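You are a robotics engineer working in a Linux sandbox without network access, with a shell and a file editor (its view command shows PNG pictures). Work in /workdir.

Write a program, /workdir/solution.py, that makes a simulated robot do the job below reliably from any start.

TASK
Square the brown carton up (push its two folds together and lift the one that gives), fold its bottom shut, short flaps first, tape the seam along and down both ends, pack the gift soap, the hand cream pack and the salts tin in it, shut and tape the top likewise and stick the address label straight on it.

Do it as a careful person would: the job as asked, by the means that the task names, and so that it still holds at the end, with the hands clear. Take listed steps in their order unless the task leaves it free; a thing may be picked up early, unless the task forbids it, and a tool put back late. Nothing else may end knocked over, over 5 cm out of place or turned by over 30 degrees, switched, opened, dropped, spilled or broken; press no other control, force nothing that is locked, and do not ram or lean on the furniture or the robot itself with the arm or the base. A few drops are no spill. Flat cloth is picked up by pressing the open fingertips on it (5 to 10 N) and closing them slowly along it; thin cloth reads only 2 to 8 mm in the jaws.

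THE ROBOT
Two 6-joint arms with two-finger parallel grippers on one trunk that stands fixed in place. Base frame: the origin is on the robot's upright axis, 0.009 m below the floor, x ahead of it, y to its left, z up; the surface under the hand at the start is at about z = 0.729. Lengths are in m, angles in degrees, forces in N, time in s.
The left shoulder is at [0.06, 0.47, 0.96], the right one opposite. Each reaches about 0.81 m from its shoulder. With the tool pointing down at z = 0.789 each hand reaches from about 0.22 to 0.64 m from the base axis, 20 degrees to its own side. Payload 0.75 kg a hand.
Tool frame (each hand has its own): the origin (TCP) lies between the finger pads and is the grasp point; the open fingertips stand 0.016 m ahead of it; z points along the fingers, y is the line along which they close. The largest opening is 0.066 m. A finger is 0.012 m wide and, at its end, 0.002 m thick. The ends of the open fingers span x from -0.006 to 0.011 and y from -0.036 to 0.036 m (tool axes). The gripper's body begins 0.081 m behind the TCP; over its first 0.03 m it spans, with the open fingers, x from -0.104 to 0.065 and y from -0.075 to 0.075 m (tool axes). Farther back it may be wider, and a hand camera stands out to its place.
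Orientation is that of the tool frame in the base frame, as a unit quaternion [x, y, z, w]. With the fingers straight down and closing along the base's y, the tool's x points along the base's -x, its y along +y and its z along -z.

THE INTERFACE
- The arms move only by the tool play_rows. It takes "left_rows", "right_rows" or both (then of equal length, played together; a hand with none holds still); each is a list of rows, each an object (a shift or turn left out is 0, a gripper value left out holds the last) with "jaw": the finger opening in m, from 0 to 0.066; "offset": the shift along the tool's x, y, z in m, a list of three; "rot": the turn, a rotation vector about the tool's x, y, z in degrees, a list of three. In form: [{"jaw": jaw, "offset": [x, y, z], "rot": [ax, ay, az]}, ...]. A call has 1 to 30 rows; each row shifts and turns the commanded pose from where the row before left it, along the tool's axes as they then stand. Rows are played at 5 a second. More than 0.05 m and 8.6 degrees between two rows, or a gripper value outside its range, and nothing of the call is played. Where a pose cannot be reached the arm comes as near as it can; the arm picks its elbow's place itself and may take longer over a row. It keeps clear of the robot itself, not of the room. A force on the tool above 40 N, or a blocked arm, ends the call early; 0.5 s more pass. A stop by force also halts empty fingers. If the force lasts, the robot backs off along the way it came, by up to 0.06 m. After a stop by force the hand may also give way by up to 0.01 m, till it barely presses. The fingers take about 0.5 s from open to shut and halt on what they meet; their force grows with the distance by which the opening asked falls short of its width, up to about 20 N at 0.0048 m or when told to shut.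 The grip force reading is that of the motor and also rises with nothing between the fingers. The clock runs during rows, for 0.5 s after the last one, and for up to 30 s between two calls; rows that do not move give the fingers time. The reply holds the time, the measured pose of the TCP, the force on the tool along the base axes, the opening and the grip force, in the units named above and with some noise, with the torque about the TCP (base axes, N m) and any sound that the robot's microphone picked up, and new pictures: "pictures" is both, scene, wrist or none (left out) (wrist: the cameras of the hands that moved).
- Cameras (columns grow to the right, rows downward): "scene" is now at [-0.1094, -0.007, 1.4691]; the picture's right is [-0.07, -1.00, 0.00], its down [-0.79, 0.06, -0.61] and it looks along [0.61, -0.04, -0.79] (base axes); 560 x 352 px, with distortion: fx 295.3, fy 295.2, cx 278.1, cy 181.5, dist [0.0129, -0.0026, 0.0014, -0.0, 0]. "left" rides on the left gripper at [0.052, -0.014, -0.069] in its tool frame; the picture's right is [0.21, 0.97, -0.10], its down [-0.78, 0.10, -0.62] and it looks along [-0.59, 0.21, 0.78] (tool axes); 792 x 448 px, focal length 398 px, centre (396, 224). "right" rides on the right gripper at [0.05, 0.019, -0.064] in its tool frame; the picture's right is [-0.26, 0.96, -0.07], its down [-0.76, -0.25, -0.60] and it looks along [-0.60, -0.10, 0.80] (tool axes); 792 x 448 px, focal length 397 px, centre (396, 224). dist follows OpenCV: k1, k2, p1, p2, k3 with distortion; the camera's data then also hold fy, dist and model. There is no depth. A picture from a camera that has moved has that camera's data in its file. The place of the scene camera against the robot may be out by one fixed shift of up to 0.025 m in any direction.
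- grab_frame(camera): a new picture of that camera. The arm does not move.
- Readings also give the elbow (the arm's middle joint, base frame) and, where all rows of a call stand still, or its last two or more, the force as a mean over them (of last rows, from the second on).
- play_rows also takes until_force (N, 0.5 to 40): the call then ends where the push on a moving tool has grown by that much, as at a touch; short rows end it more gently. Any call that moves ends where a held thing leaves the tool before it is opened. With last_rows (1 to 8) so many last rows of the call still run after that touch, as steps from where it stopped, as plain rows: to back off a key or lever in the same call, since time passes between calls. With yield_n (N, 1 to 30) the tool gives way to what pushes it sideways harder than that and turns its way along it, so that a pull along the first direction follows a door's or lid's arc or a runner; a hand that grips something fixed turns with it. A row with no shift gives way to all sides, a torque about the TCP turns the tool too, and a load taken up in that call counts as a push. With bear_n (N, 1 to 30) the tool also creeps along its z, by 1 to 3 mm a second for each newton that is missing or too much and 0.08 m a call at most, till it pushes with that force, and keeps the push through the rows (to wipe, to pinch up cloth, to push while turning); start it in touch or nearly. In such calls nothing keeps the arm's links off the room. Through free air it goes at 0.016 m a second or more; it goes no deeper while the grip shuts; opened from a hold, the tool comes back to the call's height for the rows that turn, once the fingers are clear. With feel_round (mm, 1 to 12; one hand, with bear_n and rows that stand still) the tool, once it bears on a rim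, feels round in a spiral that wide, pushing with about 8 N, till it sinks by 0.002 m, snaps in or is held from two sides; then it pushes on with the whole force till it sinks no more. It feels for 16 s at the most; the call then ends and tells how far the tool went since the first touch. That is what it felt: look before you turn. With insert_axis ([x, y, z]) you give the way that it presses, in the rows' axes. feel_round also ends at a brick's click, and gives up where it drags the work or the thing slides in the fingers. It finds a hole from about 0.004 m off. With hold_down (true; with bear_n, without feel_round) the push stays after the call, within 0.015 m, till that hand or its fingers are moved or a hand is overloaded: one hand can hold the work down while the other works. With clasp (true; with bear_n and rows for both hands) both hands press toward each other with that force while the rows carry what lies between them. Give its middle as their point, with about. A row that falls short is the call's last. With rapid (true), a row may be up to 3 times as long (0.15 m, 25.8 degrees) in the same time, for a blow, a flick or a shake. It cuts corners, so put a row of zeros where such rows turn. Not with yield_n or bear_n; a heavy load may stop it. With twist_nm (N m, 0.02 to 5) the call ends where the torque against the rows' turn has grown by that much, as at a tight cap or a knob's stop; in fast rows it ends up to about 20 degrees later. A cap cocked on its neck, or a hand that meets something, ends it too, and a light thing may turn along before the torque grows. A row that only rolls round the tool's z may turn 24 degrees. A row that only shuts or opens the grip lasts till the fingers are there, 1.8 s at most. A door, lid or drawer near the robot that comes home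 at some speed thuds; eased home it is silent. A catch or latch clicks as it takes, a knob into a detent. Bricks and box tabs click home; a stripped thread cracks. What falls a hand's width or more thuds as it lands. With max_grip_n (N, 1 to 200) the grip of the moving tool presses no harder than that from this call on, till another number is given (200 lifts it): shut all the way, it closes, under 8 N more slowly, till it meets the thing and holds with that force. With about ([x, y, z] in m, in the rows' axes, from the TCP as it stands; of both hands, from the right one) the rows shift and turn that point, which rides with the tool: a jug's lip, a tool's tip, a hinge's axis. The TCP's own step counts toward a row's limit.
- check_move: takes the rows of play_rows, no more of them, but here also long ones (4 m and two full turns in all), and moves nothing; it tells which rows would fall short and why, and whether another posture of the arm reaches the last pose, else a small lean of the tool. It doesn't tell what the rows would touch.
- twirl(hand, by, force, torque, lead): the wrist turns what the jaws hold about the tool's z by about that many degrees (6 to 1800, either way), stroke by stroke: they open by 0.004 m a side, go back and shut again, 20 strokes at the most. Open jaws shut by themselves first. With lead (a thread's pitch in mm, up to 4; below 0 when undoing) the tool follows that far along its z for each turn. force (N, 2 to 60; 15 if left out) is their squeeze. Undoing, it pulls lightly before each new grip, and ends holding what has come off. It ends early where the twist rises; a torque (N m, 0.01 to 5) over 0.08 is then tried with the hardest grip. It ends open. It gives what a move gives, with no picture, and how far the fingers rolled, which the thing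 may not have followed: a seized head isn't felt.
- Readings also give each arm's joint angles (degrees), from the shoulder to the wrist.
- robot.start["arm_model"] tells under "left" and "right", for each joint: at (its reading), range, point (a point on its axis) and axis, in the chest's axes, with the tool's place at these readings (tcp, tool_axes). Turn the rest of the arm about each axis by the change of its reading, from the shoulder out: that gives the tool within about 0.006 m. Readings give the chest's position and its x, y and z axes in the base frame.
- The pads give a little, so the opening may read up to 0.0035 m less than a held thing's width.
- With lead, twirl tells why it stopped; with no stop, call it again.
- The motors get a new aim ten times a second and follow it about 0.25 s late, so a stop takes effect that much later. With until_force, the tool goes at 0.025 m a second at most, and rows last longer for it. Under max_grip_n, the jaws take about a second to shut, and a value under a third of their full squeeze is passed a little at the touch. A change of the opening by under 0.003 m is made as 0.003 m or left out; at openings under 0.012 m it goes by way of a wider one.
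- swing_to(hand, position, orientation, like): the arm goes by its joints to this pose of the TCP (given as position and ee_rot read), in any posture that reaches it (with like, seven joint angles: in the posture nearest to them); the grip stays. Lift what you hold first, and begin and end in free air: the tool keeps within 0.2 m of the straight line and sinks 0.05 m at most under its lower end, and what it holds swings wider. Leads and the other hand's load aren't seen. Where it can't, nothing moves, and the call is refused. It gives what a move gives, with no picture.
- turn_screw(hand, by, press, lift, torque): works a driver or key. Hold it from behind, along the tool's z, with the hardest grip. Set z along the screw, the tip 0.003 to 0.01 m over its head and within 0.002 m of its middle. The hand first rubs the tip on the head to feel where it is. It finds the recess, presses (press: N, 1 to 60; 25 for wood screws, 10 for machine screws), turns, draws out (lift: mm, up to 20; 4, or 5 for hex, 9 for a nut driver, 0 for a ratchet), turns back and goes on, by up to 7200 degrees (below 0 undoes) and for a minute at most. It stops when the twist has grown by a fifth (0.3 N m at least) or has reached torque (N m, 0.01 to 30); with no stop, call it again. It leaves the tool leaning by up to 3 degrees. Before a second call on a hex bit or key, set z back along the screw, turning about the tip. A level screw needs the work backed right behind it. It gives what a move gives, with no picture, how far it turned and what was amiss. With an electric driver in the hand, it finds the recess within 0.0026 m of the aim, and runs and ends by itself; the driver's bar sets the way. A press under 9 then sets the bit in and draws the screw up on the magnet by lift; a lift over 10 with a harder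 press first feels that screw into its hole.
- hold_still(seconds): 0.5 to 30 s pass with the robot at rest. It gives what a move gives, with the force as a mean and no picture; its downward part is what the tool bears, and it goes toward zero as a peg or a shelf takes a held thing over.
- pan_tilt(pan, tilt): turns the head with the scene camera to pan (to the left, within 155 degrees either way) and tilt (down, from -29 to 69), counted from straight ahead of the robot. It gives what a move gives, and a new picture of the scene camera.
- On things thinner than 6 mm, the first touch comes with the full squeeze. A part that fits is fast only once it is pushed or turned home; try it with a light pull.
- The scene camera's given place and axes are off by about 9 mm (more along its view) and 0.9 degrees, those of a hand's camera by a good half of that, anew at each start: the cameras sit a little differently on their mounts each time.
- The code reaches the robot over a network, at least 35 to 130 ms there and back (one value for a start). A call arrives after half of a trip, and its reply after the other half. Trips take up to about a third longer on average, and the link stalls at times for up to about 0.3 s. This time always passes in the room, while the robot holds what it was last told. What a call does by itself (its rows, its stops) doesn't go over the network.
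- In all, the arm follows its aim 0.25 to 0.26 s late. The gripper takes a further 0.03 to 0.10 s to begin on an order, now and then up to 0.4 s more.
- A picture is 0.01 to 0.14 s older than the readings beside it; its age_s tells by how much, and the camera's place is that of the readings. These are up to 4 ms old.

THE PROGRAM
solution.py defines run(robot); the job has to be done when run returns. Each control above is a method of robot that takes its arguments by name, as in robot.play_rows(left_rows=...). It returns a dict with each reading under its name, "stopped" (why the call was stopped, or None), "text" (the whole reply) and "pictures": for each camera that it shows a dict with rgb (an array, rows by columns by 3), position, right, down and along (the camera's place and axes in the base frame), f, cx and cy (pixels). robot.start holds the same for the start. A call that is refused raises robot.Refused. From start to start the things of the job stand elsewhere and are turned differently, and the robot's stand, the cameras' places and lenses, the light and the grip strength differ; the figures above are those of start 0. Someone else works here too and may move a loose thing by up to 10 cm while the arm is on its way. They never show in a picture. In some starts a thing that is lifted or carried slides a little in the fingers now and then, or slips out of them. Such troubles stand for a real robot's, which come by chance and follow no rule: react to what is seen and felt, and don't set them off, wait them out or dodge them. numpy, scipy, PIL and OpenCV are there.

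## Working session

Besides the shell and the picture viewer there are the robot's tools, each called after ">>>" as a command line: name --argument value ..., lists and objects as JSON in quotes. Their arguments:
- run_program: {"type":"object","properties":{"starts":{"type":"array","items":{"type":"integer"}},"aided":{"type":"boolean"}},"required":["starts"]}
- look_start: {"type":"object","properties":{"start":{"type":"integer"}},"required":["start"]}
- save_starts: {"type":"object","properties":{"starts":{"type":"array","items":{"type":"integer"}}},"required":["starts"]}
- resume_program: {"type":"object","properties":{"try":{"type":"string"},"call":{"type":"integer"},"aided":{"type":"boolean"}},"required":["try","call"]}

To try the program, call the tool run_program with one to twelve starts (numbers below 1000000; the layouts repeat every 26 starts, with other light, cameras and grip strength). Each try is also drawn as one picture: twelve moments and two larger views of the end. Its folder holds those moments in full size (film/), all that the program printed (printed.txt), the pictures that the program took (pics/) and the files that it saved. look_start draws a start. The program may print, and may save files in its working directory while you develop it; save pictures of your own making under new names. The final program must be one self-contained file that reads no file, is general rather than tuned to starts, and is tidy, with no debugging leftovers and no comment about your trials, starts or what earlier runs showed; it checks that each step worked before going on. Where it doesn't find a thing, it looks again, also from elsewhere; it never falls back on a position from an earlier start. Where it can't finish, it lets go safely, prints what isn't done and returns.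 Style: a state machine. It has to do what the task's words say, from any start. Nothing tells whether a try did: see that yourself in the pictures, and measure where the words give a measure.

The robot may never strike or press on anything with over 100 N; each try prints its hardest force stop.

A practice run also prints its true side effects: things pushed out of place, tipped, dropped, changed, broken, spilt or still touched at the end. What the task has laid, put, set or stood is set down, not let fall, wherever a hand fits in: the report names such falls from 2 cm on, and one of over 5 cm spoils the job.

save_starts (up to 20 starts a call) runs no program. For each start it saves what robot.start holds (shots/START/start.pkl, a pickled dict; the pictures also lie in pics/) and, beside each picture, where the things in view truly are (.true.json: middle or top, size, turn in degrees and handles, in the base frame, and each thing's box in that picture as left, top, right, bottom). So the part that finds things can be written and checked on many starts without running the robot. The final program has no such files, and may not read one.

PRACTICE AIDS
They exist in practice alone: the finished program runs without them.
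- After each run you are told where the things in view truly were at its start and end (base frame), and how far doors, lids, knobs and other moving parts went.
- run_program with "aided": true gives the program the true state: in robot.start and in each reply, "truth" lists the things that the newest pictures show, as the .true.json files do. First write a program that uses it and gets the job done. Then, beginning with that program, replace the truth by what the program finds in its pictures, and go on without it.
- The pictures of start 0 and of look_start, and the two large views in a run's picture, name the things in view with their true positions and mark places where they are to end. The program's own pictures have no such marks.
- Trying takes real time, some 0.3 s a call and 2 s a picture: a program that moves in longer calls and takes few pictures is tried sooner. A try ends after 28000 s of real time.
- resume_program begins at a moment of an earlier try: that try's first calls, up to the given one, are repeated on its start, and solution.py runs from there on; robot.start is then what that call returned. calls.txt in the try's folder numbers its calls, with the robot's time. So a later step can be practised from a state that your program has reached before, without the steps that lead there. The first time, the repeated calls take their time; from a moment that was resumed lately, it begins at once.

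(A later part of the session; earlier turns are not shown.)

```bash
cd /workdir && cat src/10_geometry.py src/20_arms.py
```

```text
"""Makes up a gift parcel: squares, closes and tapes a carton, packs it, shuts it and labels it."""
import collections
import contextlib
import copy
import functools
import itertools
import math

import cv2
import numpy as np
from scipy import ndimage, optimize, sparse, spatial
from scipy.sparse.csgraph import connected_components
from scipy.spatial.transform import Rotation

# ---------------------------------------------------------------- geometry

EX, EY, EZ = np.eye(3)


class Trouble(Exception):
    """A step cannot go on as it is."""


def vec(*values):
    return np.array(values, float)


def unit(v):
    return np.asarray(v, float) / np.linalg.norm(v)


def sin(degrees):
    return math.sin(math.radians(degrees))


def cos(degrees):
    return math.cos(math.radians(degrees))


def wrap(degrees, period=360.0):
    return (degrees + period / 2) % period - period / 2


def heading(v):
    return math.degrees(math.atan2(v[1], v[0]))


def level(degrees):
    return vec(cos(degrees), sin(degrees), 0)


def lean(toward, degrees):
    """Straight down, tipped toward a level direction."""
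    return toward * sin(degrees) - EZ * cos(degrees)


def spin(vector):
    """Rotation matrix of a rotation vector in degrees."""
    return cv2.Rodrigues(np.radians(np.asarray(vector, float)))[0]


def turn(axis, degrees):
    return spin(unit(axis) * degrees)


def rotvec(R):
    return np.degrees(Rotation.from_matrix(R).as_rotvec())


def pose(p=(0, 0, 0), R=np.eye(3)):
    T = np.eye(4)
    T[:3, :3], T[:3, 3] = R, p
    return T


def inverse(T):
    return pose(-T[:3, :3].T @ T[:3, 3], T[:3, :3].T)


def apply(T, points):
    return np.asarray(points, float) @ T[:3, :3].T + T[:3, 3]


def shifted(T, by):
    return pose(T[:3, 3] + by, T[:3, :3])


def between(A, B, share, point=(0, 0, 0)):
    """A pose on the way from A to B, on which a point that rides with them goes straight."""
    R = A[:3, :3] @ spin(rotvec(A[:3, :3].T @ B[:3, :3]) * share)
    return placed((1 - share) * apply(A, point) + share * apply(B, point), R, point)


def placed(p, R, point):
    """The pose with axes R that has its own point at p."""
    return pose(p - R @ np.asarray(point, float), R)


def tool_axes(fingers, closing):
    """Tool orientation from the way the fingers point and the line they close along."""
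    z = unit(fingers)
    y = unit(closing - z * np.dot(closing, z))
    return np.column_stack([np.cross(y, z), y, z])


def box(xs, ys, zs):
    return np.array(list(itertools.product(xs, ys, zs)), float)


# ---------------------------------------------------------------- the arms

SIDE = {"left": 1.0, "right": -1.0}
OTHER = {"left": "right", "right": "left"}
UPPER_ARM, UPPER_BEND, FOREARM, HAND = math.hypot(0.3, 0.06), math.atan2(0.06, 0.3), 0.3, 0.2
JOINT_RANGE = np.array([[-175, 175], [-104, 70], [2, 178], [-175, 175], [-105, 126], [-175, 175]], float)
JOINT_DRAG = vec(0.12, 0.55, 0.35, 0.15, 0.26, 0.22)  # degrees by which friction holds a joint back
JOINT_GIVE = vec(0.75, 0.2, 0.25, 1.5, 0.7, 5.0)  # degrees that a joint gives for each N m
USUAL_POSTURE = vec(0, 0, 90, 0, 120, 0)
TIP = vec(0, 0, 0.016)
OPEN = 0.066
NO_PUSH = np.zeros(3)
FINGER = np.vstack([box((-0.007, 0.012), (0, 0.003), [0.017]), box((-0.03, 0.036), [0], [-0.068]), box((-0.014, 0.034), [0.04], [-0.068])])
GRIPPER = [box((-0.022, 0.022), (-0.076, 0.076), (-0.068, -0.098)), box((-0.11, 0.02), (-0.024, 0.024), (-0.096, -0.13)),
           box((0.02, 0.072), (-0.04, 0.04), (-0.06, -0.11))]
LINK_END = np.vstack([box(*[(-0.025, 0.025)] * 3), 0.043 * np.eye(3), -0.043 * np.eye(3)])


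def shoulder(hand):
    return vec(0.06, 0.47 * SIDE[hand], 0.9602)


def linkage(hand, q):
    """Tool pose, joint axes and a point on each axis, for six joint angles."""
    s = -SIDE[hand]
    waist = turn(EZ, s * q[0])
    fore = waist @ turn(EY, q[1] + q[2])
    rolled = fore @ turn(EZ, s * q[3])
    R = rolled @ turn(EY, q[4]) @ turn(EZ, s * q[5])
    elbow = shoulder(hand) + waist @ turn(EY, q[1]) @ vec(0.06, 0, 0.3)
    wrist = elbow + FOREARM * fore[:, 2]
    axes = np.array([s * EZ, waist[:, 1], waist[:, 1], s * fore[:, 2], rolled[:, 1], s * R[:, 2]])
    return pose(wrist + HAND * R[:, 2], R), axes, np.array([shoulder(hand)] * 2 + [elbow] + [wrist] * 3)


def forward(hand, q):
    return linkage(hand, q)[0]


def postures(hand, T, margin=0.0):
    """The sets of joint angles (elbow up) that reach a tool pose."""
    s = -SIDE[hand]
    w = T[:3, 3] - HAND * T[:3, 2] - shoulder(hand)
    d = np.linalg.norm(w)
    if not 0.1 < d < UPPER_ARM + FOREARM - 0.003:
        return []
    slant = math.atan2(math.hypot(w[0], w[1]), w[2])
    upper = slant - math.acos((UPPER_ARM ** 2 + d * d - FOREARM ** 2) / (2 * UPPER_ARM * d))
    fore = slant + math.acos((FOREARM ** 2 + d * d - UPPER_ARM ** 2) / (2 * FOREARM * d))
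    arm = [s * heading(w), math.degrees(upper - UPPER_BEND), math.degrees(fore - upper + UPPER_BEND)]
    M = (turn(EZ, heading(w)) @ turn(EY, math.degrees(fore))).T @ T[:3, :3]
    bend = math.degrees(math.acos(np.clip(M[2, 2], -1, 1)))
    a, b = heading(M[:, 2]), heading((-M[2, 0], M[2, 1]))
    both = vec(*arm, s * a, bend, s * b), vec(*arm, s * wrap(a + 180), -bend, s * wrap(b + 180))
    return [q for q in both if joint_margin(q) > margin]


def joint_margin(q):
    return min((q - JOINT_RANGE[:, 0]).min(), (JOINT_RANGE[:, 1] - q).min())


def trunk_gap(T):
    """How far the gripper's body is from the plate that the arms stand on."""
    return (apply(T, np.vstack(GRIPPER))[:, ::2] - (0.18, 0.835)).max(1).min()


def within_reach(hand, T, point=TIP, reach=0.58):
    """The pose, leant about a point of the tool toward the shoulder as far as the arm needs it."""
    p = apply(T, point)
    for _ in range(90):
        wrist = T[:3, 3] - HAND * T[:3, 2]
        if np.linalg.norm(wrist - shoulder(hand)) < reach:
            break
        T = placed(p, turn(np.cross(wrist - p, shoulder(hand) - p), 1) @ T[:3, :3], point)
    return T


def joint_sag(hand, q, push):
    """How far each joint gives under the arm's weight and the tool's push (force and torque)."""
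    T, axes, points = linkage(hand, q)
    masses = (0.7, points[2], 2), (1.5, points[3], 3), (1.0, points[3] + 0.1 * T[:3, 2], 6), (-1.0, points[3], 3)
    weight = sum(m * np.cross(axes, p - points)[:, 2] * (np.arange(6) < n) for m, p, n in masses)
    torque = np.cross(axes, T[:3, 3] - points) @ push[:3] + axes @ push[3:]
    return -weight * vec(0, 1.36, 0.9, 5, 2.5, 0) - JOINT_GIVE * torque


class Arm:
    """What is known of one arm: its readings, its aim and the command that leads it there."""

    def __init__(self, hand, reading):
        self.hand = hand
        self.zero = np.zeros(6)  # true joint angles less the readings
        self.base = np.eye(4)  # how the whole arm leans about its shoulder
        self.drag, self.push, self.trim = np.zeros((3, 6))
        self.read(reading)
        self.jaw = self.opening
        self.restart()

    def read(self, reply):
        field = lambda name: reply[f"{self.hand}_{name}"]
        self.read_joints = np.delete(np.array(field("joint angles"), float), 2)
        self.read_pose = pose(field("position"), Rotation.from_quat(field("ee_rot")).as_matrix())
        self.opening = field("opening")

    def restart(self):
        """Takes the place where the arm stands for its aim."""
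        self.aim, self.aim_joints, self.command = self.pose, self.joints, self.read_pose
        self.drag, self.push = np.zeros((2, 6))

    @property
    def joints(self):
        return self.read_joints + self.zero

    @property
    def pose(self):
        return self.misreading(self.read_joints) @ self.read_pose

    def holds(self, width):
        return self.jaw == 0 and self.opening > width

    def reach(self, q):
        return self.base @ forward(self.hand, q)

    def posture(self, T, like):
        options = postures(self.hand, inverse(self.base) @ T)
        if not options:
            raise Trouble(f"the {self.hand} arm cannot reach {np.round(T[:3, 3], 3)}")
        return min(options, key=lambda q: np.abs(q - like).sum())

    def misreading(self, read_joints):
        """Takes the tool, and all that rides on it, from where it is read to where it is."""
        return self.reach(read_joints + self.zero) @ inverse(forward(self.hand, read_joints))

    def parts(self):
        """The fingers, the gripper's body and the links, each as the corners of a convex body."""
        T = self.pose
        parts = [(FINGER + self.opening / 2 * EY) * (1, side, 1) for side in (-1, 1)] + GRIPPER
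        joints = [apply(T, -0.1 * EZ), *apply(self.base, linkage(self.hand, self.joints)[2][[3, 2, 1]])]
        return [apply(T, part) for part in parts] + [np.vstack([a + LINK_END, b + LINK_END]) for a, b in zip(joints, joints[1:])]

    def lead(self, q):
        """The joint angles to command so that the joints come to rest at q."""
        self.drag = np.clip(self.drag + 4 * (q - self.aim_joints), -JOINT_DRAG, JOINT_DRAG)
        self.aim, self.aim_joints = self.reach(q), q
        return q - self.zero + self.drag + self.trim - joint_sag(self.hand, q, self.push)

    def plan(self, path):
        """The joint angles from the present aim on through the poses."""
        plan = [self.aim_joints]
        for T in path:
            plan.append(self.posture(T, plan[-1]))
        return np.array(plan)

    def haste(self, plan):
        """Each step of a plan as a share of the longest that is played in one row."""
        tools = Rotation.from_matrix([forward(self.hand, q)[:3, :3] for q in plan])
        return np.maximum(np.abs(np.diff(plan, axis=0)).max(1) / 14, np.degrees((tools[:-1].inv() * tools[1:]).magnitude()) / 7.1)

    def row(self, q, push):
        self.push = push
        step = inverse(self.command) @ forward(self.hand, self.lead(q))
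        step = between(np.eye(4), step, 1 / max(1, np.linalg.norm(step[:3, 3]) / 0.049, np.linalg.norm(rotvec(step[:3, :3])) / 8.5))
        self.command = self.command @ step
        return {"offset": step[:3, 3].tolist(), "rot": rotvec(step[:3, :3]).tolist()}


class Arms(dict):
    """Both arms, moved to absolute tool poses. Arguments for the hands are dicts by hand."""

    def __init__(self, robot):
        super().__init__({hand: Arm(hand, robot.start) for hand in SIDE})
        self.robot = robot
        self.heard = ""

    def call(self, control, **arguments):
        try:
            reply = getattr(self.robot, control)(**arguments)
        except self.robot.Refused as refusal:
            raise Trouble(str(refusal)) from refusal
        for hand, arm in self.items():
            if hand + "_position" in reply:
                arm.read(reply)
        self.heard += str(reply.get("heard") or "")
        return reply

    def wait(self, seconds):
        self.call("hold_still", seconds=seconds)

    def swing(self, hand, T, like=USUAL_POSTURE):
        """A move through free air, after which the command is known afresh."""
        arm = copy.copy(self[hand])
        arm.trim = np.zeros(6)
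        q = arm.lead(arm.posture(T, like))
        arm.command = forward(hand, q)
        arm.read(self.call("swing_to", hand=hand, position=arm.command[:3, 3].tolist(), like=np.insert(q, 2, 0).tolist(),
                           orientation=Rotation.from_matrix(arm.command[:3, :3]).as_quat().tolist()))
        self[hand] = arm

    def play(self, paths, jaws=None, push=None, **options):
        """Plays one pose a row, or slower where a joint would race, while each tool's push goes to its new value."""
        count = max(map(len, paths.values()))
        plans = {hand: self[hand].plan(list(path) + [path[-1]] * (count - len(path))) for hand, path in paths.items()}
        parts = 1 + np.max([self[hand].haste(plan) for hand, plan in plans.items()], axis=0).astype(int)
        moments = np.concatenate([k + np.arange(1, n + 1) / n for k, n in enumerate(parts)])
        steps = {}
        for hand, plan in plans.items():
            start, goal = self[hand].push, np.r_[(push or {}).get(hand, self[hand].push), NO_PUSH][:6]
            steps[hand] = [(vec(*[np.interp(t, range(count + 1), q) for q in plan.T]), start + (goal - start) * t / count) for t in moments]
        for first in range(0, len(moments), 30):
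            rows = {hand + "_rows": [self[hand].row(*step) for step in steps[hand][first:first + 30]] for hand in paths}
            for hand, width in (jaws or {}).items():
                if width != self[hand].jaw:
                    rows[hand + "_rows"][0]["jaw"] = self[hand].jaw = float(width)
            reply = self.call("play_rows", **rows, **options)
            stop = reply["stopped"] or next((key for key in reply if "out of reach" in key), None)
            if stop:
                for hand in SIDE if reply["stopped"] else paths:
                    self[hand].restart()
                raise Trouble(stop)

    def move(self, goals, speed=0.12, turning=35.0, point=(0, 0, 0), least=1, **options):
        """Goes straight to a pose, or through a list of poses in step with the other hand."""
        goals = {hand: [g] if isinstance(g, np.ndarray) else list(g) for hand, g in goals.items()}
        at = {hand: self[hand].aim for hand in goals}
        paths = {hand: [] for hand in goals}
        for k in range(max(map(len, goals.values()))):
            to = {hand: g[min(k, len(g) - 1)] for hand, g in goals.items()}
            steps = [inverse(at[hand]) @ to[hand] for hand in goals]
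            seconds = max(max(np.linalg.norm(s[:3, 3]) / speed, np.linalg.norm(rotvec(s[:3, :3])) / turning) for s in steps)
            count = max(least, math.ceil(5 * seconds - 1e-6))
            for hand in goals:
                paths[hand] += [between(at[hand], to[hand], (i + 1) / count, point) for i in range(count)]
            at = to
        self.play(paths, **options)

    def glide(self, goals, like=None, pace=5.0, **options):
        """Goes to a pose by the joints, in the posture nearest to like. It swings through a straight wrist, where rows may stray."""
        ends = {hand: self[hand].posture(T, (like or {}).get(hand, USUAL_POSTURE)) for hand, T in goals.items()}
        for hand, end in ends.items():
            self[hand].trim = np.zeros(6)
            if np.abs(np.linspace(self[hand].aim_joints[4], end[4])).min() < 12:
                with contextlib.suppress(Trouble):
                    self.swing(hand, goals[hand], end)
        count = max(math.ceil(np.linalg.norm(q - self[hand].aim_joints) / pace) for hand, q in ends.items()) + 1
        self.play({hand: [self[hand].reach(q) for q in np.linspace(self[hand].aim_joints, end, count + 1)[1:]]
                   for hand, end in ends.items()}, **options)
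        for hand, end in ends.items():
            if np.abs(self[hand].joints - end).max() > 1.8:
                DEV.log("RESYNC", hand, fmt(self[hand].joints - end, 1))  #D
                self.swing(hand, goals[hand], end)

    def press(self, push, rows=4):
        """Changes the push of the tools where they are."""
        self.play({hand: [self[hand].aim] * rows for hand in push}, push=push)

    def grip(self, hand, width, rows=1, **options):
        self[hand].jaw = width
        self.call("play_rows", **{hand + "_rows": [{"jaw": float(width)}] * rows}, **options)
        return self[hand].opening

    def settle(self, ways, tolerance=0.0015):
        """Comes to the aims along the same short ways again and again, and trims the commands till the tools arrive there."""
        for _ in range(6):
            off = [self[hand] for hand in ways if (np.abs(self[hand].pose - self[hand].aim)[:3, 3] > tolerance).any()]
            DEV.state("settle", [arm.hand for arm in off])  #D
            if not off:
                break
            for arm in off:
                arm.trim = arm.trim + 0.8 * (arm.aim_joints - arm.joints)
            self.move({arm.hand: [shifted(arm.aim, -ways[arm.hand]), arm.aim] for arm in off}, least=3)
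        DEV.state("settled", ways)  #D
```

```bash
cd /workdir && cat src/30_eyes.py src/35_fitting.py src/40_things.py
```

```text
# ---------------------------------------------------------------- the cameras and their calibration

SURVEY_POSTURES = [[10, -5, 105, 5, 80, -50], [40, 25, 70, 0, 55, -135], [70, 35, 70, -50, 75, -145],
                   [70, 45, 55, -60, 75, -95], [60, -10, 135, -90, 25, -85], [80, 10, 115, -60, 80, -15],
                   [60, 35, 50, 5, 100, 35], [55, 0, 115, 10, 40, 55], [15, 0, 125, 80, 20, 105], [30, 35, 75, 60, 80, 30]]
# How far the joints' zeros, a hand camera's mount and the arm's lean, and the scene camera's mount, may be out.
ARM_SPREAD = vec(0.5, 0.5, 0.5, 2.5, 2.5, 2.5, 0.003, 0.003, 0.005, 0.3, 0.3, 0.3, 0.5, 0.5)
HEAD_SPREAD = vec(0.008, 0.008, 0.012, 0.8, 0.8, 0.8)


class View:
    """A picture without lens distortion, and the place of its camera."""

    def __init__(self, camera, picture, joints=None):
        self.camera, self.joints = camera, joints
        self.lens = np.array([[picture["f"], 0, picture["cx"]], [0, picture.get("fy", picture["f"]), picture["cy"]], [0, 0, 1]])
        self.rgb = np.ascontiguousarray(picture["rgb"])
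        if "dist" in picture:
            self.rgb = cv2.undistort(self.rgb, self.lens, np.array(picture["dist"], float))
        axes = np.column_stack([picture["right"], picture["down"], picture["along"]])
        self.given = self.place = pose(picture["position"], Rotation.from_matrix(axes).as_matrix())

    def project(self, points):
        seen = apply(inverse(self.place), points) @ self.lens.T
        return seen[..., :2] / np.maximum(seen[..., 2:], 0.01)

    def cover(self, bodies):
        """Which pixels show one of the convex bodies."""
        mask = np.zeros(self.rgb.shape[:2], np.uint8)
        for body in bodies:
            depth = apply(inverse(self.place), body)[:, 2:] - 0.012
            ahead = depth[:, 0] > 0
            if ahead.any():
                share = depth[ahead, None] / (depth[ahead, None] - depth[~ahead])
                corners = np.vstack([body[ahead], *(body[ahead, None] * (1 - share) + body[~ahead] * share)])
                cv2.fillConvexPoly(mask, cv2.convexHull(np.round(self.project(corners)).astype(np.int32)), 1)
        return mask

    def shows(self, points):
        """Which points are in the picture and not behind the robot."""
        pixels = self.project(points).astype(np.float32)
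        hidden = cv2.remap(self.hidden, pixels[None], None, cv2.INTER_NEAREST, borderValue=1)[0]
        return (hidden == 0) & (apply(inverse(self.place), points)[:, 2] > 0.02)

    def slopes(self):
        """How brightness and two colour ratios change along the columns and along the rows."""
        logs = np.log(cv2.GaussianBlur(self.rgb.astype(np.float32), (0, 0), 0.7) + 25)
        channels = logs @ np.float32([[0.33, 0.33, 0.33], [2, -2, 0], [0.75, 0.75, -1.5]]).T
        return [cv2.Sobel(channels, -1, *order, scale=0.125) * (self.hidden == 0)[..., None] for order in ((1, 0), (0, 1))]

    def tint(self, hue, width):
        """How strongly each pixel has a hue."""
        h, s, v = cv2.split(cv2.cvtColor(self.rgb.astype(np.float32), cv2.COLOR_RGB2HSV))
        return s * v / (v + 40) * np.clip(2 - 2 * np.abs(wrap(h - hue)) / width, 0, 1)

    def darkness(self):
        return 1 - np.minimum(self.rgb.mean(2, dtype=np.float32) / 160, 1)

    def rays(self, pixels):
        flat = (np.asarray(pixels, float) - self.lens[:2, 2]) / np.diag(self.lens)[:2]
        return np.concatenate([flat, np.ones_like(flat[..., :1])], -1) @ self.place[:3, :3].T

    def hit(self, pixels, z):
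        """Where the pixels' rays come to a height."""
        rays = self.rays(pixels)
        return self.place[:3, 3] + rays * (z - self.place[2, 3]) / np.minimum(rays[..., 2:], -1e-3)

    def flatten(self, image, plane, size, step):
        """The image as it lies on the x-y plane of a pose: x along the columns, the origin in the middle."""
        x, y = np.meshgrid(*[np.arange(-s / 2, s / 2 + step / 2, step) for s in size])
        pixels = self.project(apply(plane, np.dstack([x, y, 0 * x]))).astype(np.float32)
        return cv2.remap(image, pixels[..., 0], pixels[..., 1], cv2.INTER_LINEAR)


def landmarks(view, mask, table):
    """Distinct spots of a picture, found as it is and as seen from above: directions and descriptors."""
    grey = cv2.cvtColor(view.rgb, cv2.COLOR_RGB2GRAY)
    sift = cv2.SIFT_create(1500, contrastThreshold=0.012)
    plane, size, step = pose((0.55, 0, table), turn(EX, 180)), vec(0.8, 1.4), 0.001
    top_mask = cv2.erode((view.flatten(mask * 255, plane, size, step) == 255).astype(np.uint8), np.ones((9, 9)))
    spots, looks = sift.detectAndCompute(grey, mask)
    top_spots, top_looks = sift.detectAndCompute(view.flatten(cv2.GaussianBlur(grey, (0, 0), 0.7), plane, size, step), top_mask)
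    pixels = [s.pt for s in spots] + [view.project(apply(plane, [*(vec(*s.pt) * step - size / 2), 0])) for s in top_spots]
    looks = np.vstack([np.zeros((0, 128), np.float32)] + [d for d in (looks, top_looks) if d is not None])
    return (np.reshape(pixels, (-1, 2)) - view.lens[:2, 2]) / np.diag(view.lens)[:2], np.sqrt(looks / looks.sum(1, keepdims=True))


def chain_landmarks(found):
    """Matches landmarks across the pictures; gives each sighting's picture, direction, point and descriptor."""
    first = np.cumsum([0] + [len(directions) for directions, _ in found])
    links = []
    for i, j in itertools.combinations([k for k, (directions, _) in enumerate(found) if len(directions) > 20], 2):
        alike = found[i][1] @ found[j][1].T
        a, b = np.arange(len(alike)), alike.argmax(1)
        best, mutual = alike[a, b], alike.max(0)[b] == alike[a, b]
        alike[a, b] = 0
        sure = mutual & (1 - best < 0.6 * (1 - alike.max(1)))
        a, b = a[sure], b[sure]
        if len(a) >= 20:
            agree = cv2.findEssentialMat(found[i][0][a], found[j][0][b], np.eye(3), cv2.RANSAC, 0.999, 0.003)[1]
            if agree is not None and agree.sum() >= 18:
                links += list(np.c_[a + first[i], b + first[j]][agree.ravel() > 0])
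    if len(links) < 500:
        raise Trouble("the pictures have too little in common to calibrate the arms")
    graph = sparse.coo_matrix((np.ones(len(links)), np.transpose(links)), shape=(first[-1],) * 2)
    point = connected_components(graph, directed=False)[1]
    kept = np.bincount(point)[point] >= 3
    picture = np.repeat(np.arange(len(found)), np.diff(first))
    directions, looks = map(np.vstack, zip(*found))
    return picture[kept], directions[kept], np.unique(point[kept], return_inverse=True)[1], looks[kept]


def gather(shape, index, values):
    total = np.zeros(tuple(shape) + values.shape[1:])
    np.add.at(total, index, values)
    return total


def bundle_adjust(places, spread, picture, direction, point):
    """Fits the landmarks and the parameters of places(), which gives all camera poses, to the sightings.

    Gives the parameters, and for each sighting its landmark's place and whether that is sound."""
    x = np.zeros(len(spread))
    V = places(x)
    n, m = len(V), point.max() + 1
    rays = np.einsum("nij,nj->ni", V[picture, :3, :3], np.c_[direction, np.ones(len(point))])
    rays /= np.linalg.norm(rays, axis=1, keepdims=True)
    across = np.eye(3) - 0.999 * rays[:, :, None] * rays[:, None, :]
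    X = np.linalg.solve(gather([m], point, across), gather([m], point, across @ (V[picture, :3, 3] + 0.4 * rays)[..., None]))
    for scale in (30, 20, 10, 5, 3, 2, 1, 1, 0.7, 0.7):
        back = np.linalg.inv(places(x))
        D = np.array([(back @ places(x + d))[:, [0, 1, 2, 2, 0, 1], [3, 3, 3, 1, 2, 0]].ravel() for d in np.eye(len(x)) * 1e-4]).T / 1e-4
        seen = (back[picture, :3, :3] @ X[point])[..., 0] + back[picture, :3, 3]
        depth = np.maximum(seen[:, 2:], 0.03)
        miss = 400 * (direction - seen[:, :2] / depth)
        error = np.linalg.norm(miss, axis=1)
        weight = ((seen[:, 2] > 0.03) / (1 + (error / scale) ** 2) ** 0.75)[:, None, None]
        J = np.concatenate([np.tile(np.eye(2), (len(point), 1, 1)), -(seen[:, :2] / depth)[..., None]], 2) * weight * 400 / depth[..., None]
        by_view = np.concatenate([-J, np.cross(J, seen[:, None])], 2)
        by_point = J @ back[picture, :3, :3]
        view_t, point_t, miss = by_view.transpose(0, 2, 1), by_point.transpose(0, 2, 1), miss[..., None] * weight
        doubt = np.linalg.inv(gather([m], point, point_t @ by_point) + 30 * np.eye(3))
        pull = gather([m], point, point_t @ miss)
        W = gather([m, n], (point, picture), view_t @ by_point).reshape(m, 6 * n, 3)
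        S = sparse.block_diag(gather([n], picture, view_t @ by_view)).toarray() - np.tensordot(W @ doubt, W, ([0, 2], [0, 2]))
        g = gather([n], picture, view_t @ miss).ravel() - (W @ (doubt @ pull)).sum(0).ravel()
        step = np.linalg.solve(D.T @ S @ D / 10 + np.diag(spread ** -2.0), D.T @ g / 10 - x / spread ** 2)
        x, X = x + step, X + doubt @ (pull - ((D @ step) @ W)[..., None])
    if np.median(error) > 1.2:
        raise Trouble("the pictures do not agree on the arms' calibration")
    DEV.log("ba", len(point), m, np.percentile(error, [25, 50, 75]), np.bincount(picture[error < 1], minlength=n))  #D
    return x, X[point, :, 0], (error < 1.5) & (np.trace(doubt, axis1=1, axis2=2) < 0.004 ** 2)[point]


class Eyes:
    """Takes pictures whose cameras stand where the calibration puts them."""

    def __init__(self, arms):
        self.arms = arms
        self.mount = {camera: np.eye(4) for camera in ("left", "right", "scene")}  # true camera in the given one
        self.on_tool = {}

    def place(self, view):
        view.place = view.given @ self.mount[view.camera]
        if view.camera in SIDE:
            view.place = self.arms[view.camera].misreading(view.joints) @ view.place
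        return view.place

    def look(self, camera):
        picture = self.arms.call("grab_frame", camera=camera)["pictures"][camera]
        view = View(camera, picture, self.arms[camera].read_joints if camera in SIDE else None)
        self.place(view)
        view.hidden = view.cover([part for hand, arm in self.arms.items() for part in arm.parts()[:2 if hand == camera else None]])
        return view

    def calibrate(self, views, scene, table):
        """Finds the joints' zeros, the arms' lean and the cameras' mounts from pictures of the table. Gives the landmarks."""
        arms, masks = self.arms, {}
        for hand in SIDE:
            usual = np.median([v.rgb.max(2) for v in views if v.camera == hand], axis=0).astype(np.uint8)
            masks[hand] = cv2.erode((cv2.medianBlur(usual, 15) > 0.4 * np.percentile(usual, 70)).astype(np.uint8), np.ones((17, 17)))

        def places(x):
            for hand, own in zip(SIDE, x.reshape(2, -1)):
                arms[hand].zero, self.mount[hand] = own[:6], pose(own[6:9], spin(own[9:12]))
                arms[hand].base = placed(shoulder(hand), spin([*own[12:], 0]), shoulder(hand))
            return np.array([self.place(view) for view in views])

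        *sightings, looks = chain_landmarks([landmarks(view, masks[view.camera], table) for view in views])
        x, points, sound = bundle_adjust(places, np.tile(ARM_SPREAD, 2), *sightings)
        places(x)
        DEV.log("cal", *[fmt(v * np.r_[[1] * 6, [1e3] * 3, [1] * 5], 1) for v in x.reshape(2, -1)]); DEV.keep["points"] = np.unique(points[sound], axis=0)  #D
        for view in views:
            self.on_tool[view.camera] = inverse(arms[view.camera].reach(view.joints + arms[view.camera].zero)) @ view.place
        for arm in arms.values():
            arm.aim, arm.aim_joints = arm.pose, arm.joints
        self.calibrate_scene(scene, table, points[sound], looks[sound])
        return points[sound]

    def calibrate_scene(self, view, table, points, looks):
        directions, own = landmarks(view, np.ones(view.rgb.shape[:2], np.uint8), table)
        pixels = directions * np.diag(view.lens)[:2] + view.lens[:2, 2]
        alike, x = own @ looks.T, np.zeros(6)

        def misfit(x):
            self.mount["scene"] = pose(x[:3], spin(x[3:]))
            self.place(view)
            miss = view.project(points[b]) - pixels[a]
            return np.r_[(miss / np.sqrt(1 + (miss ** 2).sum(1, keepdims=True) * (3 / window) ** 2)).ravel(), x / HEAD_SPREAD]

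        for window in (25, 10, 5, 3):
            near = alike * (spatial.distance.cdist(pixels, view.project(points)) < window)
            a = np.flatnonzero(near.max(1) > 0.88)
            b = near.argmax(1)[a]
            x = optimize.least_squares(misfit, x, x_scale=HEAD_SPREAD).x
        misfit(x)
        DEV.log("scene", len(a), fmt(x * np.r_[[1e3] * 3, 1, 1, 1], 1), np.percentile(np.linalg.norm(view.project(points[b]) - pixels[a], axis=1), [25, 50, 75]))  #D


# ---------------------------------------------------------------- fitting shapes to pictures
# A shape is a list of prisms; a prism is its two end polygons, as an array of 2 x corners x 3.

FAINT_EDGE = 0.035


def slab(T, xs, ys, zs):
    return apply(T, box(xs, ys, zs)[[[0, 4, 6, 2], [1, 5, 7, 3]]])


def brick(T, size):
    return slab(T, *np.outer(size, (-0.5, 0.5)))


def drum(T, centre, radius, zs, sides=24):
    around = np.linspace(0, 2 * math.pi, sides, endpoint=False)
    return apply(T, [np.c_[radius * np.cos(around), radius * np.sin(around), np.full(sides, z)] + centre for z in zs])


def faces(prism):
    """The outward normals and offsets of a prism's sides and, last, its ends."""
    low, high = prism
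    points = np.vstack([low, low[:1], high[:1]])
    normals = np.vstack([np.cross(np.roll(low, -1, 0) - low, high - low), (high - low)[:2]])
    normals *= np.sign(((points - prism.mean((0, 1))) * normals).sum(1, keepdims=True)) / np.linalg.norm(normals, axis=1, keepdims=True)
    return normals, (normals * points).sum(1)


def behind(shape, eye, points):
    """Which points the shape hides from the eye."""
    hidden = np.zeros(len(points), bool)
    for normals, offsets in map(faces, shape):
        rate = (points - eye) @ normals.T + 1e-12
        crossing = (offsets - 0.0004 - normals @ eye) / rate
        hidden |= np.where(rate < 0, crossing, 0).max(1) < np.where(rate > 0, crossing, 1).min(1)
    return hidden


def edge_pieces(shape, view, length=12):
    """Cuts the shape's edges into pieces of so many pixels. Gives those in sight: two corner numbers, the share between them, its span."""
    eye, edges, first = view.place[:3, 3], [], 0
    for prism in shape:
        n, (normals, offsets) = prism.shape[1], faces(prism)
        k, front = np.arange(n), (normals @ eye > offsets)[:n]
        rim = np.c_[k, (k + 1) % n]
        edges.append(first + np.vstack([rim, rim + n, np.c_[k, k + n][(n == 4) | (front != np.roll(front, 1))]]))
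        first += 2 * n
    edges, corners = np.vstack(edges), corners_of(shape)
    ends = corners[edges]
    size, pixels = (np.linalg.norm(pair[:, 1] - pair[:, 0], axis=1) for pair in (ends, view.project(ends)))
    counts = np.minimum(np.ceil(pixels / length), 16).astype(int) * ((size > 0.0045) | (pixels > 8))
    a, b = np.repeat(edges, counts, 0).T
    span = 1 / np.repeat(counts, counts)[:, None]
    share = (np.arange(len(a)) - np.repeat(np.cumsum(counts) - counts, counts) + 0.5)[:, None] * span
    points = corners[a] * (1 - share) + corners[b] * share
    seen = view.shows(points) & ~behind(shape, eye, points)
    return a[seen], b[seen], share[seen], span[seen]


def corners_of(shape):
    return np.vstack([prism.reshape(-1, 3) for prism in shape])


def edge_profiles(view, shape, changes, bins):
    """For each piece of edge: how the changes of the corners move it, and where across it the picture has edges.

    Both are in units of how far that piece may move."""
    a, b, share, span = edge_pieces(shape, view)
    if not len(a):
        return np.zeros((0, len(changes))), np.zeros((0, bins)), np.zeros(0)
    at = lambda corners, share: view.project(corners[..., a, :] * (1 - share) + corners[..., b, :] * share)
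    corners = corners_of(shape)
    middle, along = at(corners, share), at(corners, share + span / 2) - at(corners, share - span / 2)
    across = along[:, ::-1] * (1, -1) / (np.linalg.norm(along, axis=1, keepdims=True) + 1e-9)
    motion = ((at(corners + 0.01 * changes, share) - middle) * across).sum(2).T / 0.01
    leeway = np.maximum(np.linalg.norm(motion, axis=1, keepdims=True), 5)
    line = middle[:, None] + np.linspace(-2.5, 2.5, bins)[:, None] * (leeway * across)[:, None]
    pixels = (line + np.linspace(-0.4, 0.4, 5)[:, None, None, None] * along[:, None]).astype(np.float32)
    slope = sum(cv2.remap(image, part, None, cv2.INTER_LINEAR) * weight[:, None, None] for part in pixels for image, weight in zip(view.slopes, across.T / 5))
    power = (slope ** 2).sum(2)
    peaks = power / (power + FAINT_EDGE ** 2) * (power >= ndimage.maximum_filter1d(power, 3))
    return motion / leeway, peaks, leeway[:, 0]


def fit_shape(views, shape_of, guess, spread, scales=(1, 0.35, 0.1)):
    """Seeks the parameters, about so far from the guess, at which the shape's edges lie on those of the pictures.

    Gives them and the share of the edges that the pictures bear out."""
    random, x, spread, support = np.random.default_rng(0), vec(*guess), vec(*spread), 0.0
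    for scale in scales:
        shape, bins = shape_of(x), 61 + int(100 * scale)
        changes = np.array([corners_of(shape_of(x + d)) - corners_of(shape) for d in np.diag(0.01 * spread)]) * 100 * scale
        motion, peaks, leeway = map(np.concatenate, zip(*[edge_profiles(view, shape, changes, bins) for view in views]))
        if len(peaks) < 12:
            return x, 0.0
        rows, per_unit = np.arange(len(peaks)) * bins, (bins - 1) / 5
        best = np.vstack([0 * x, random.normal(0, 1, (1200, len(x))) * random.uniform(0.3, 1.1, (1200, 1))])
        for blur, stride in ((0.3, 0.4), (0.2, 0.2), (0.13, 0.1), (0.13, 0.03)):
            merit = ndimage.gaussian_filter1d(peaks, blur * per_unit) * blur * per_unit * 2.5
            merit = np.tanh(merit).ravel().astype(np.float32)
            for _ in range(3):
                steps = random.normal(0, stride, (200, len(x))) * random.choice([0, 1, 1, 3], (200, len(x)), p=[0.5, 0.2, 0.2, 0.1])
                tried = np.vstack([best, best[random.integers(0, 20, 200)] + steps])
                place = np.clip((tried @ motion.T + 2.5) * per_unit + 0.5, 0, bins - 1).astype(int)
                score = merit[rows + place].sum(1) - 0.002 * len(peaks) * (((x - guess) / spread + tried * scale) ** 2).sum(1)
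                best = tried[np.argsort(-score)[:20]]
        x = x + best[0] * scale * spread
        miss = (np.linspace(-2.5, 2.5, bins) - (motion @ best[0])[:, None]) * leeway[:, None]
        support = (peaks * (np.abs(miss) < 1.5)).max(1).mean()
    return x, support


# ---------------------------------------------------------------- the things

LONG, SHORT, TALL, FLAP, CARD, SLOT = 0.22, 0.15, 0.101, 0.0755, 0.0035, 0.003
FAR, LEFT, NEAR, RIGHT = range(4)
LOWER, UPPER = range(2)
SOAP, CREAM, TIN = "gift soap", "hand cream pack", "salts tin"
USUAL_SIZE = {SOAP: (0.084, 0.052, 0.032), CREAM: (0.1, 0.036, 0.034), TIN: (0.052, 0.052, 0.045)}
HUE = {SOAP: (278, 55), CREAM: (52, 22), TIN: (175, 55), "gun": (0, 28)}
BOARD_SIZE, TRAY_SIZE, LABEL_SIZE = vec(0.33, 0.27, 0.008), vec(0.16, 0.26, 0.012), vec(0.114, 0.076, 0.0005)
GUN_ON_BOARD, LABEL_ON_BOARD = pose((-0.002, 0.075, 0.033)), pose((0.0055, -0.07, 0.079))
# In the tape gun's frame, x points to its nose and y toward the roll.
ROLLER, ROLLER_RADIUS = vec(0.141, -0.050, 0), 0.0123
ROLL, ROLL_RADIUS = vec(0.036, 0.009, 0), 0.0543
HANDLE, HANDLE_SIZE, HANDLE_ROUNDING = vec(-0.0875, -0.018, 0), vec(0.129, 0.0216, 0.032), 0.0048


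class Block:
    """A thing that stands level, as the box round it."""

    def __init__(self, place, size, lying=False):
        self.place, self.size, self.lying = place, vec(*size), lying

    @property
    def middle(self):
        return self.place[:3, 3]

    def gap(self, points):
        """How far the nearest of the points is from it, seen from above; below zero within it."""
        beyond = np.abs(apply(inverse(self.place), np.atleast_2d(points)))[:, :2] - self.size[:2] / 2
        return (np.linalg.norm(np.maximum(beyond, 0), axis=1) + np.minimum(beyond.max(1), 0)).min()


class Carton:
    """The carton's walls and flaps. Its x runs along the long walls and its z along the tube."""

    def __init__(self, place, angle, flaps=np.zeros((2, 4))):
        self.place, self.angle = place, angle
        self.flaps = np.array(flaps, float)  # how far each is folded in, by end and side

    @property
    def middle(self):
        return self.place[:3, 3]

    @property
    def upright(self):
        return self.place[2, 2] > 0.5

    @property
    def shut(self):
        return self.flaps[UPPER, [LEFT, RIGHT]].min() > 65

    def sheared(self, angle, corner):
        """The carton at another angle, with its first crease at a given place."""
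        other = Carton(self.place, angle, self.flaps)
        return Carton(shifted(self.place, corner - other.corners()[0]), angle, self.flaps)

    def resting_on(self, height):
        return Carton(shifted(self.place, (height - corners_of(self.shape())[:, 2].min()) * EZ), self.angle, self.flaps)

    def corners(self):
        """The creases between the walls, half way along the tube; side k runs from corner k to the next."""
        across = SHORT / 2 * level(180 - self.angle)
        return apply(self.place, [a * LONG / 2 * EX + b * across for a, b in ((1, -1), (1, 1), (-1, 1), (-1, -1))])

    def hinge(self, side, end=UPPER):
        """The frame of a flap's hinge: x inward, z out of the tube."""
        a, b = self.corners()[[side, (side + 1) % 4]]
        inward, out = unit(np.cross(self.place[:3, 2], b - a)), self.place[:3, 2] * (2 * end - 1)
        height = TALL / 2 - CARD * (side in (NEAR, FAR))
        return pose((a + b) / 2 + height * out, np.column_stack([inward, np.cross(out, inward), out]))

    def top(self):
        """The frame of the shut upper face."""
        return self.place @ pose((0, 0, TALL / 2 + CARD / 2))

    def shape(self):
        parts = []
        for side in range(4):
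            half = (SHORT, LONG)[side % 2] / 2
            hinges = [self.hinge(side, end) for end in (LOWER, UPPER)]
            parts.append(slab(hinges[UPPER], (-CARD, 0), (-half, half), (-np.linalg.norm((hinges[UPPER] - hinges[LOWER])[:3, 3]), 0)))
            parts += [slab(hinge @ pose(R=turn(EY, fold)), (-CARD, 0), (SLOT - half, half - SLOT), (0, FLAP)) for hinge, fold in zip(hinges, self.flaps[:, side])]
        return parts
```

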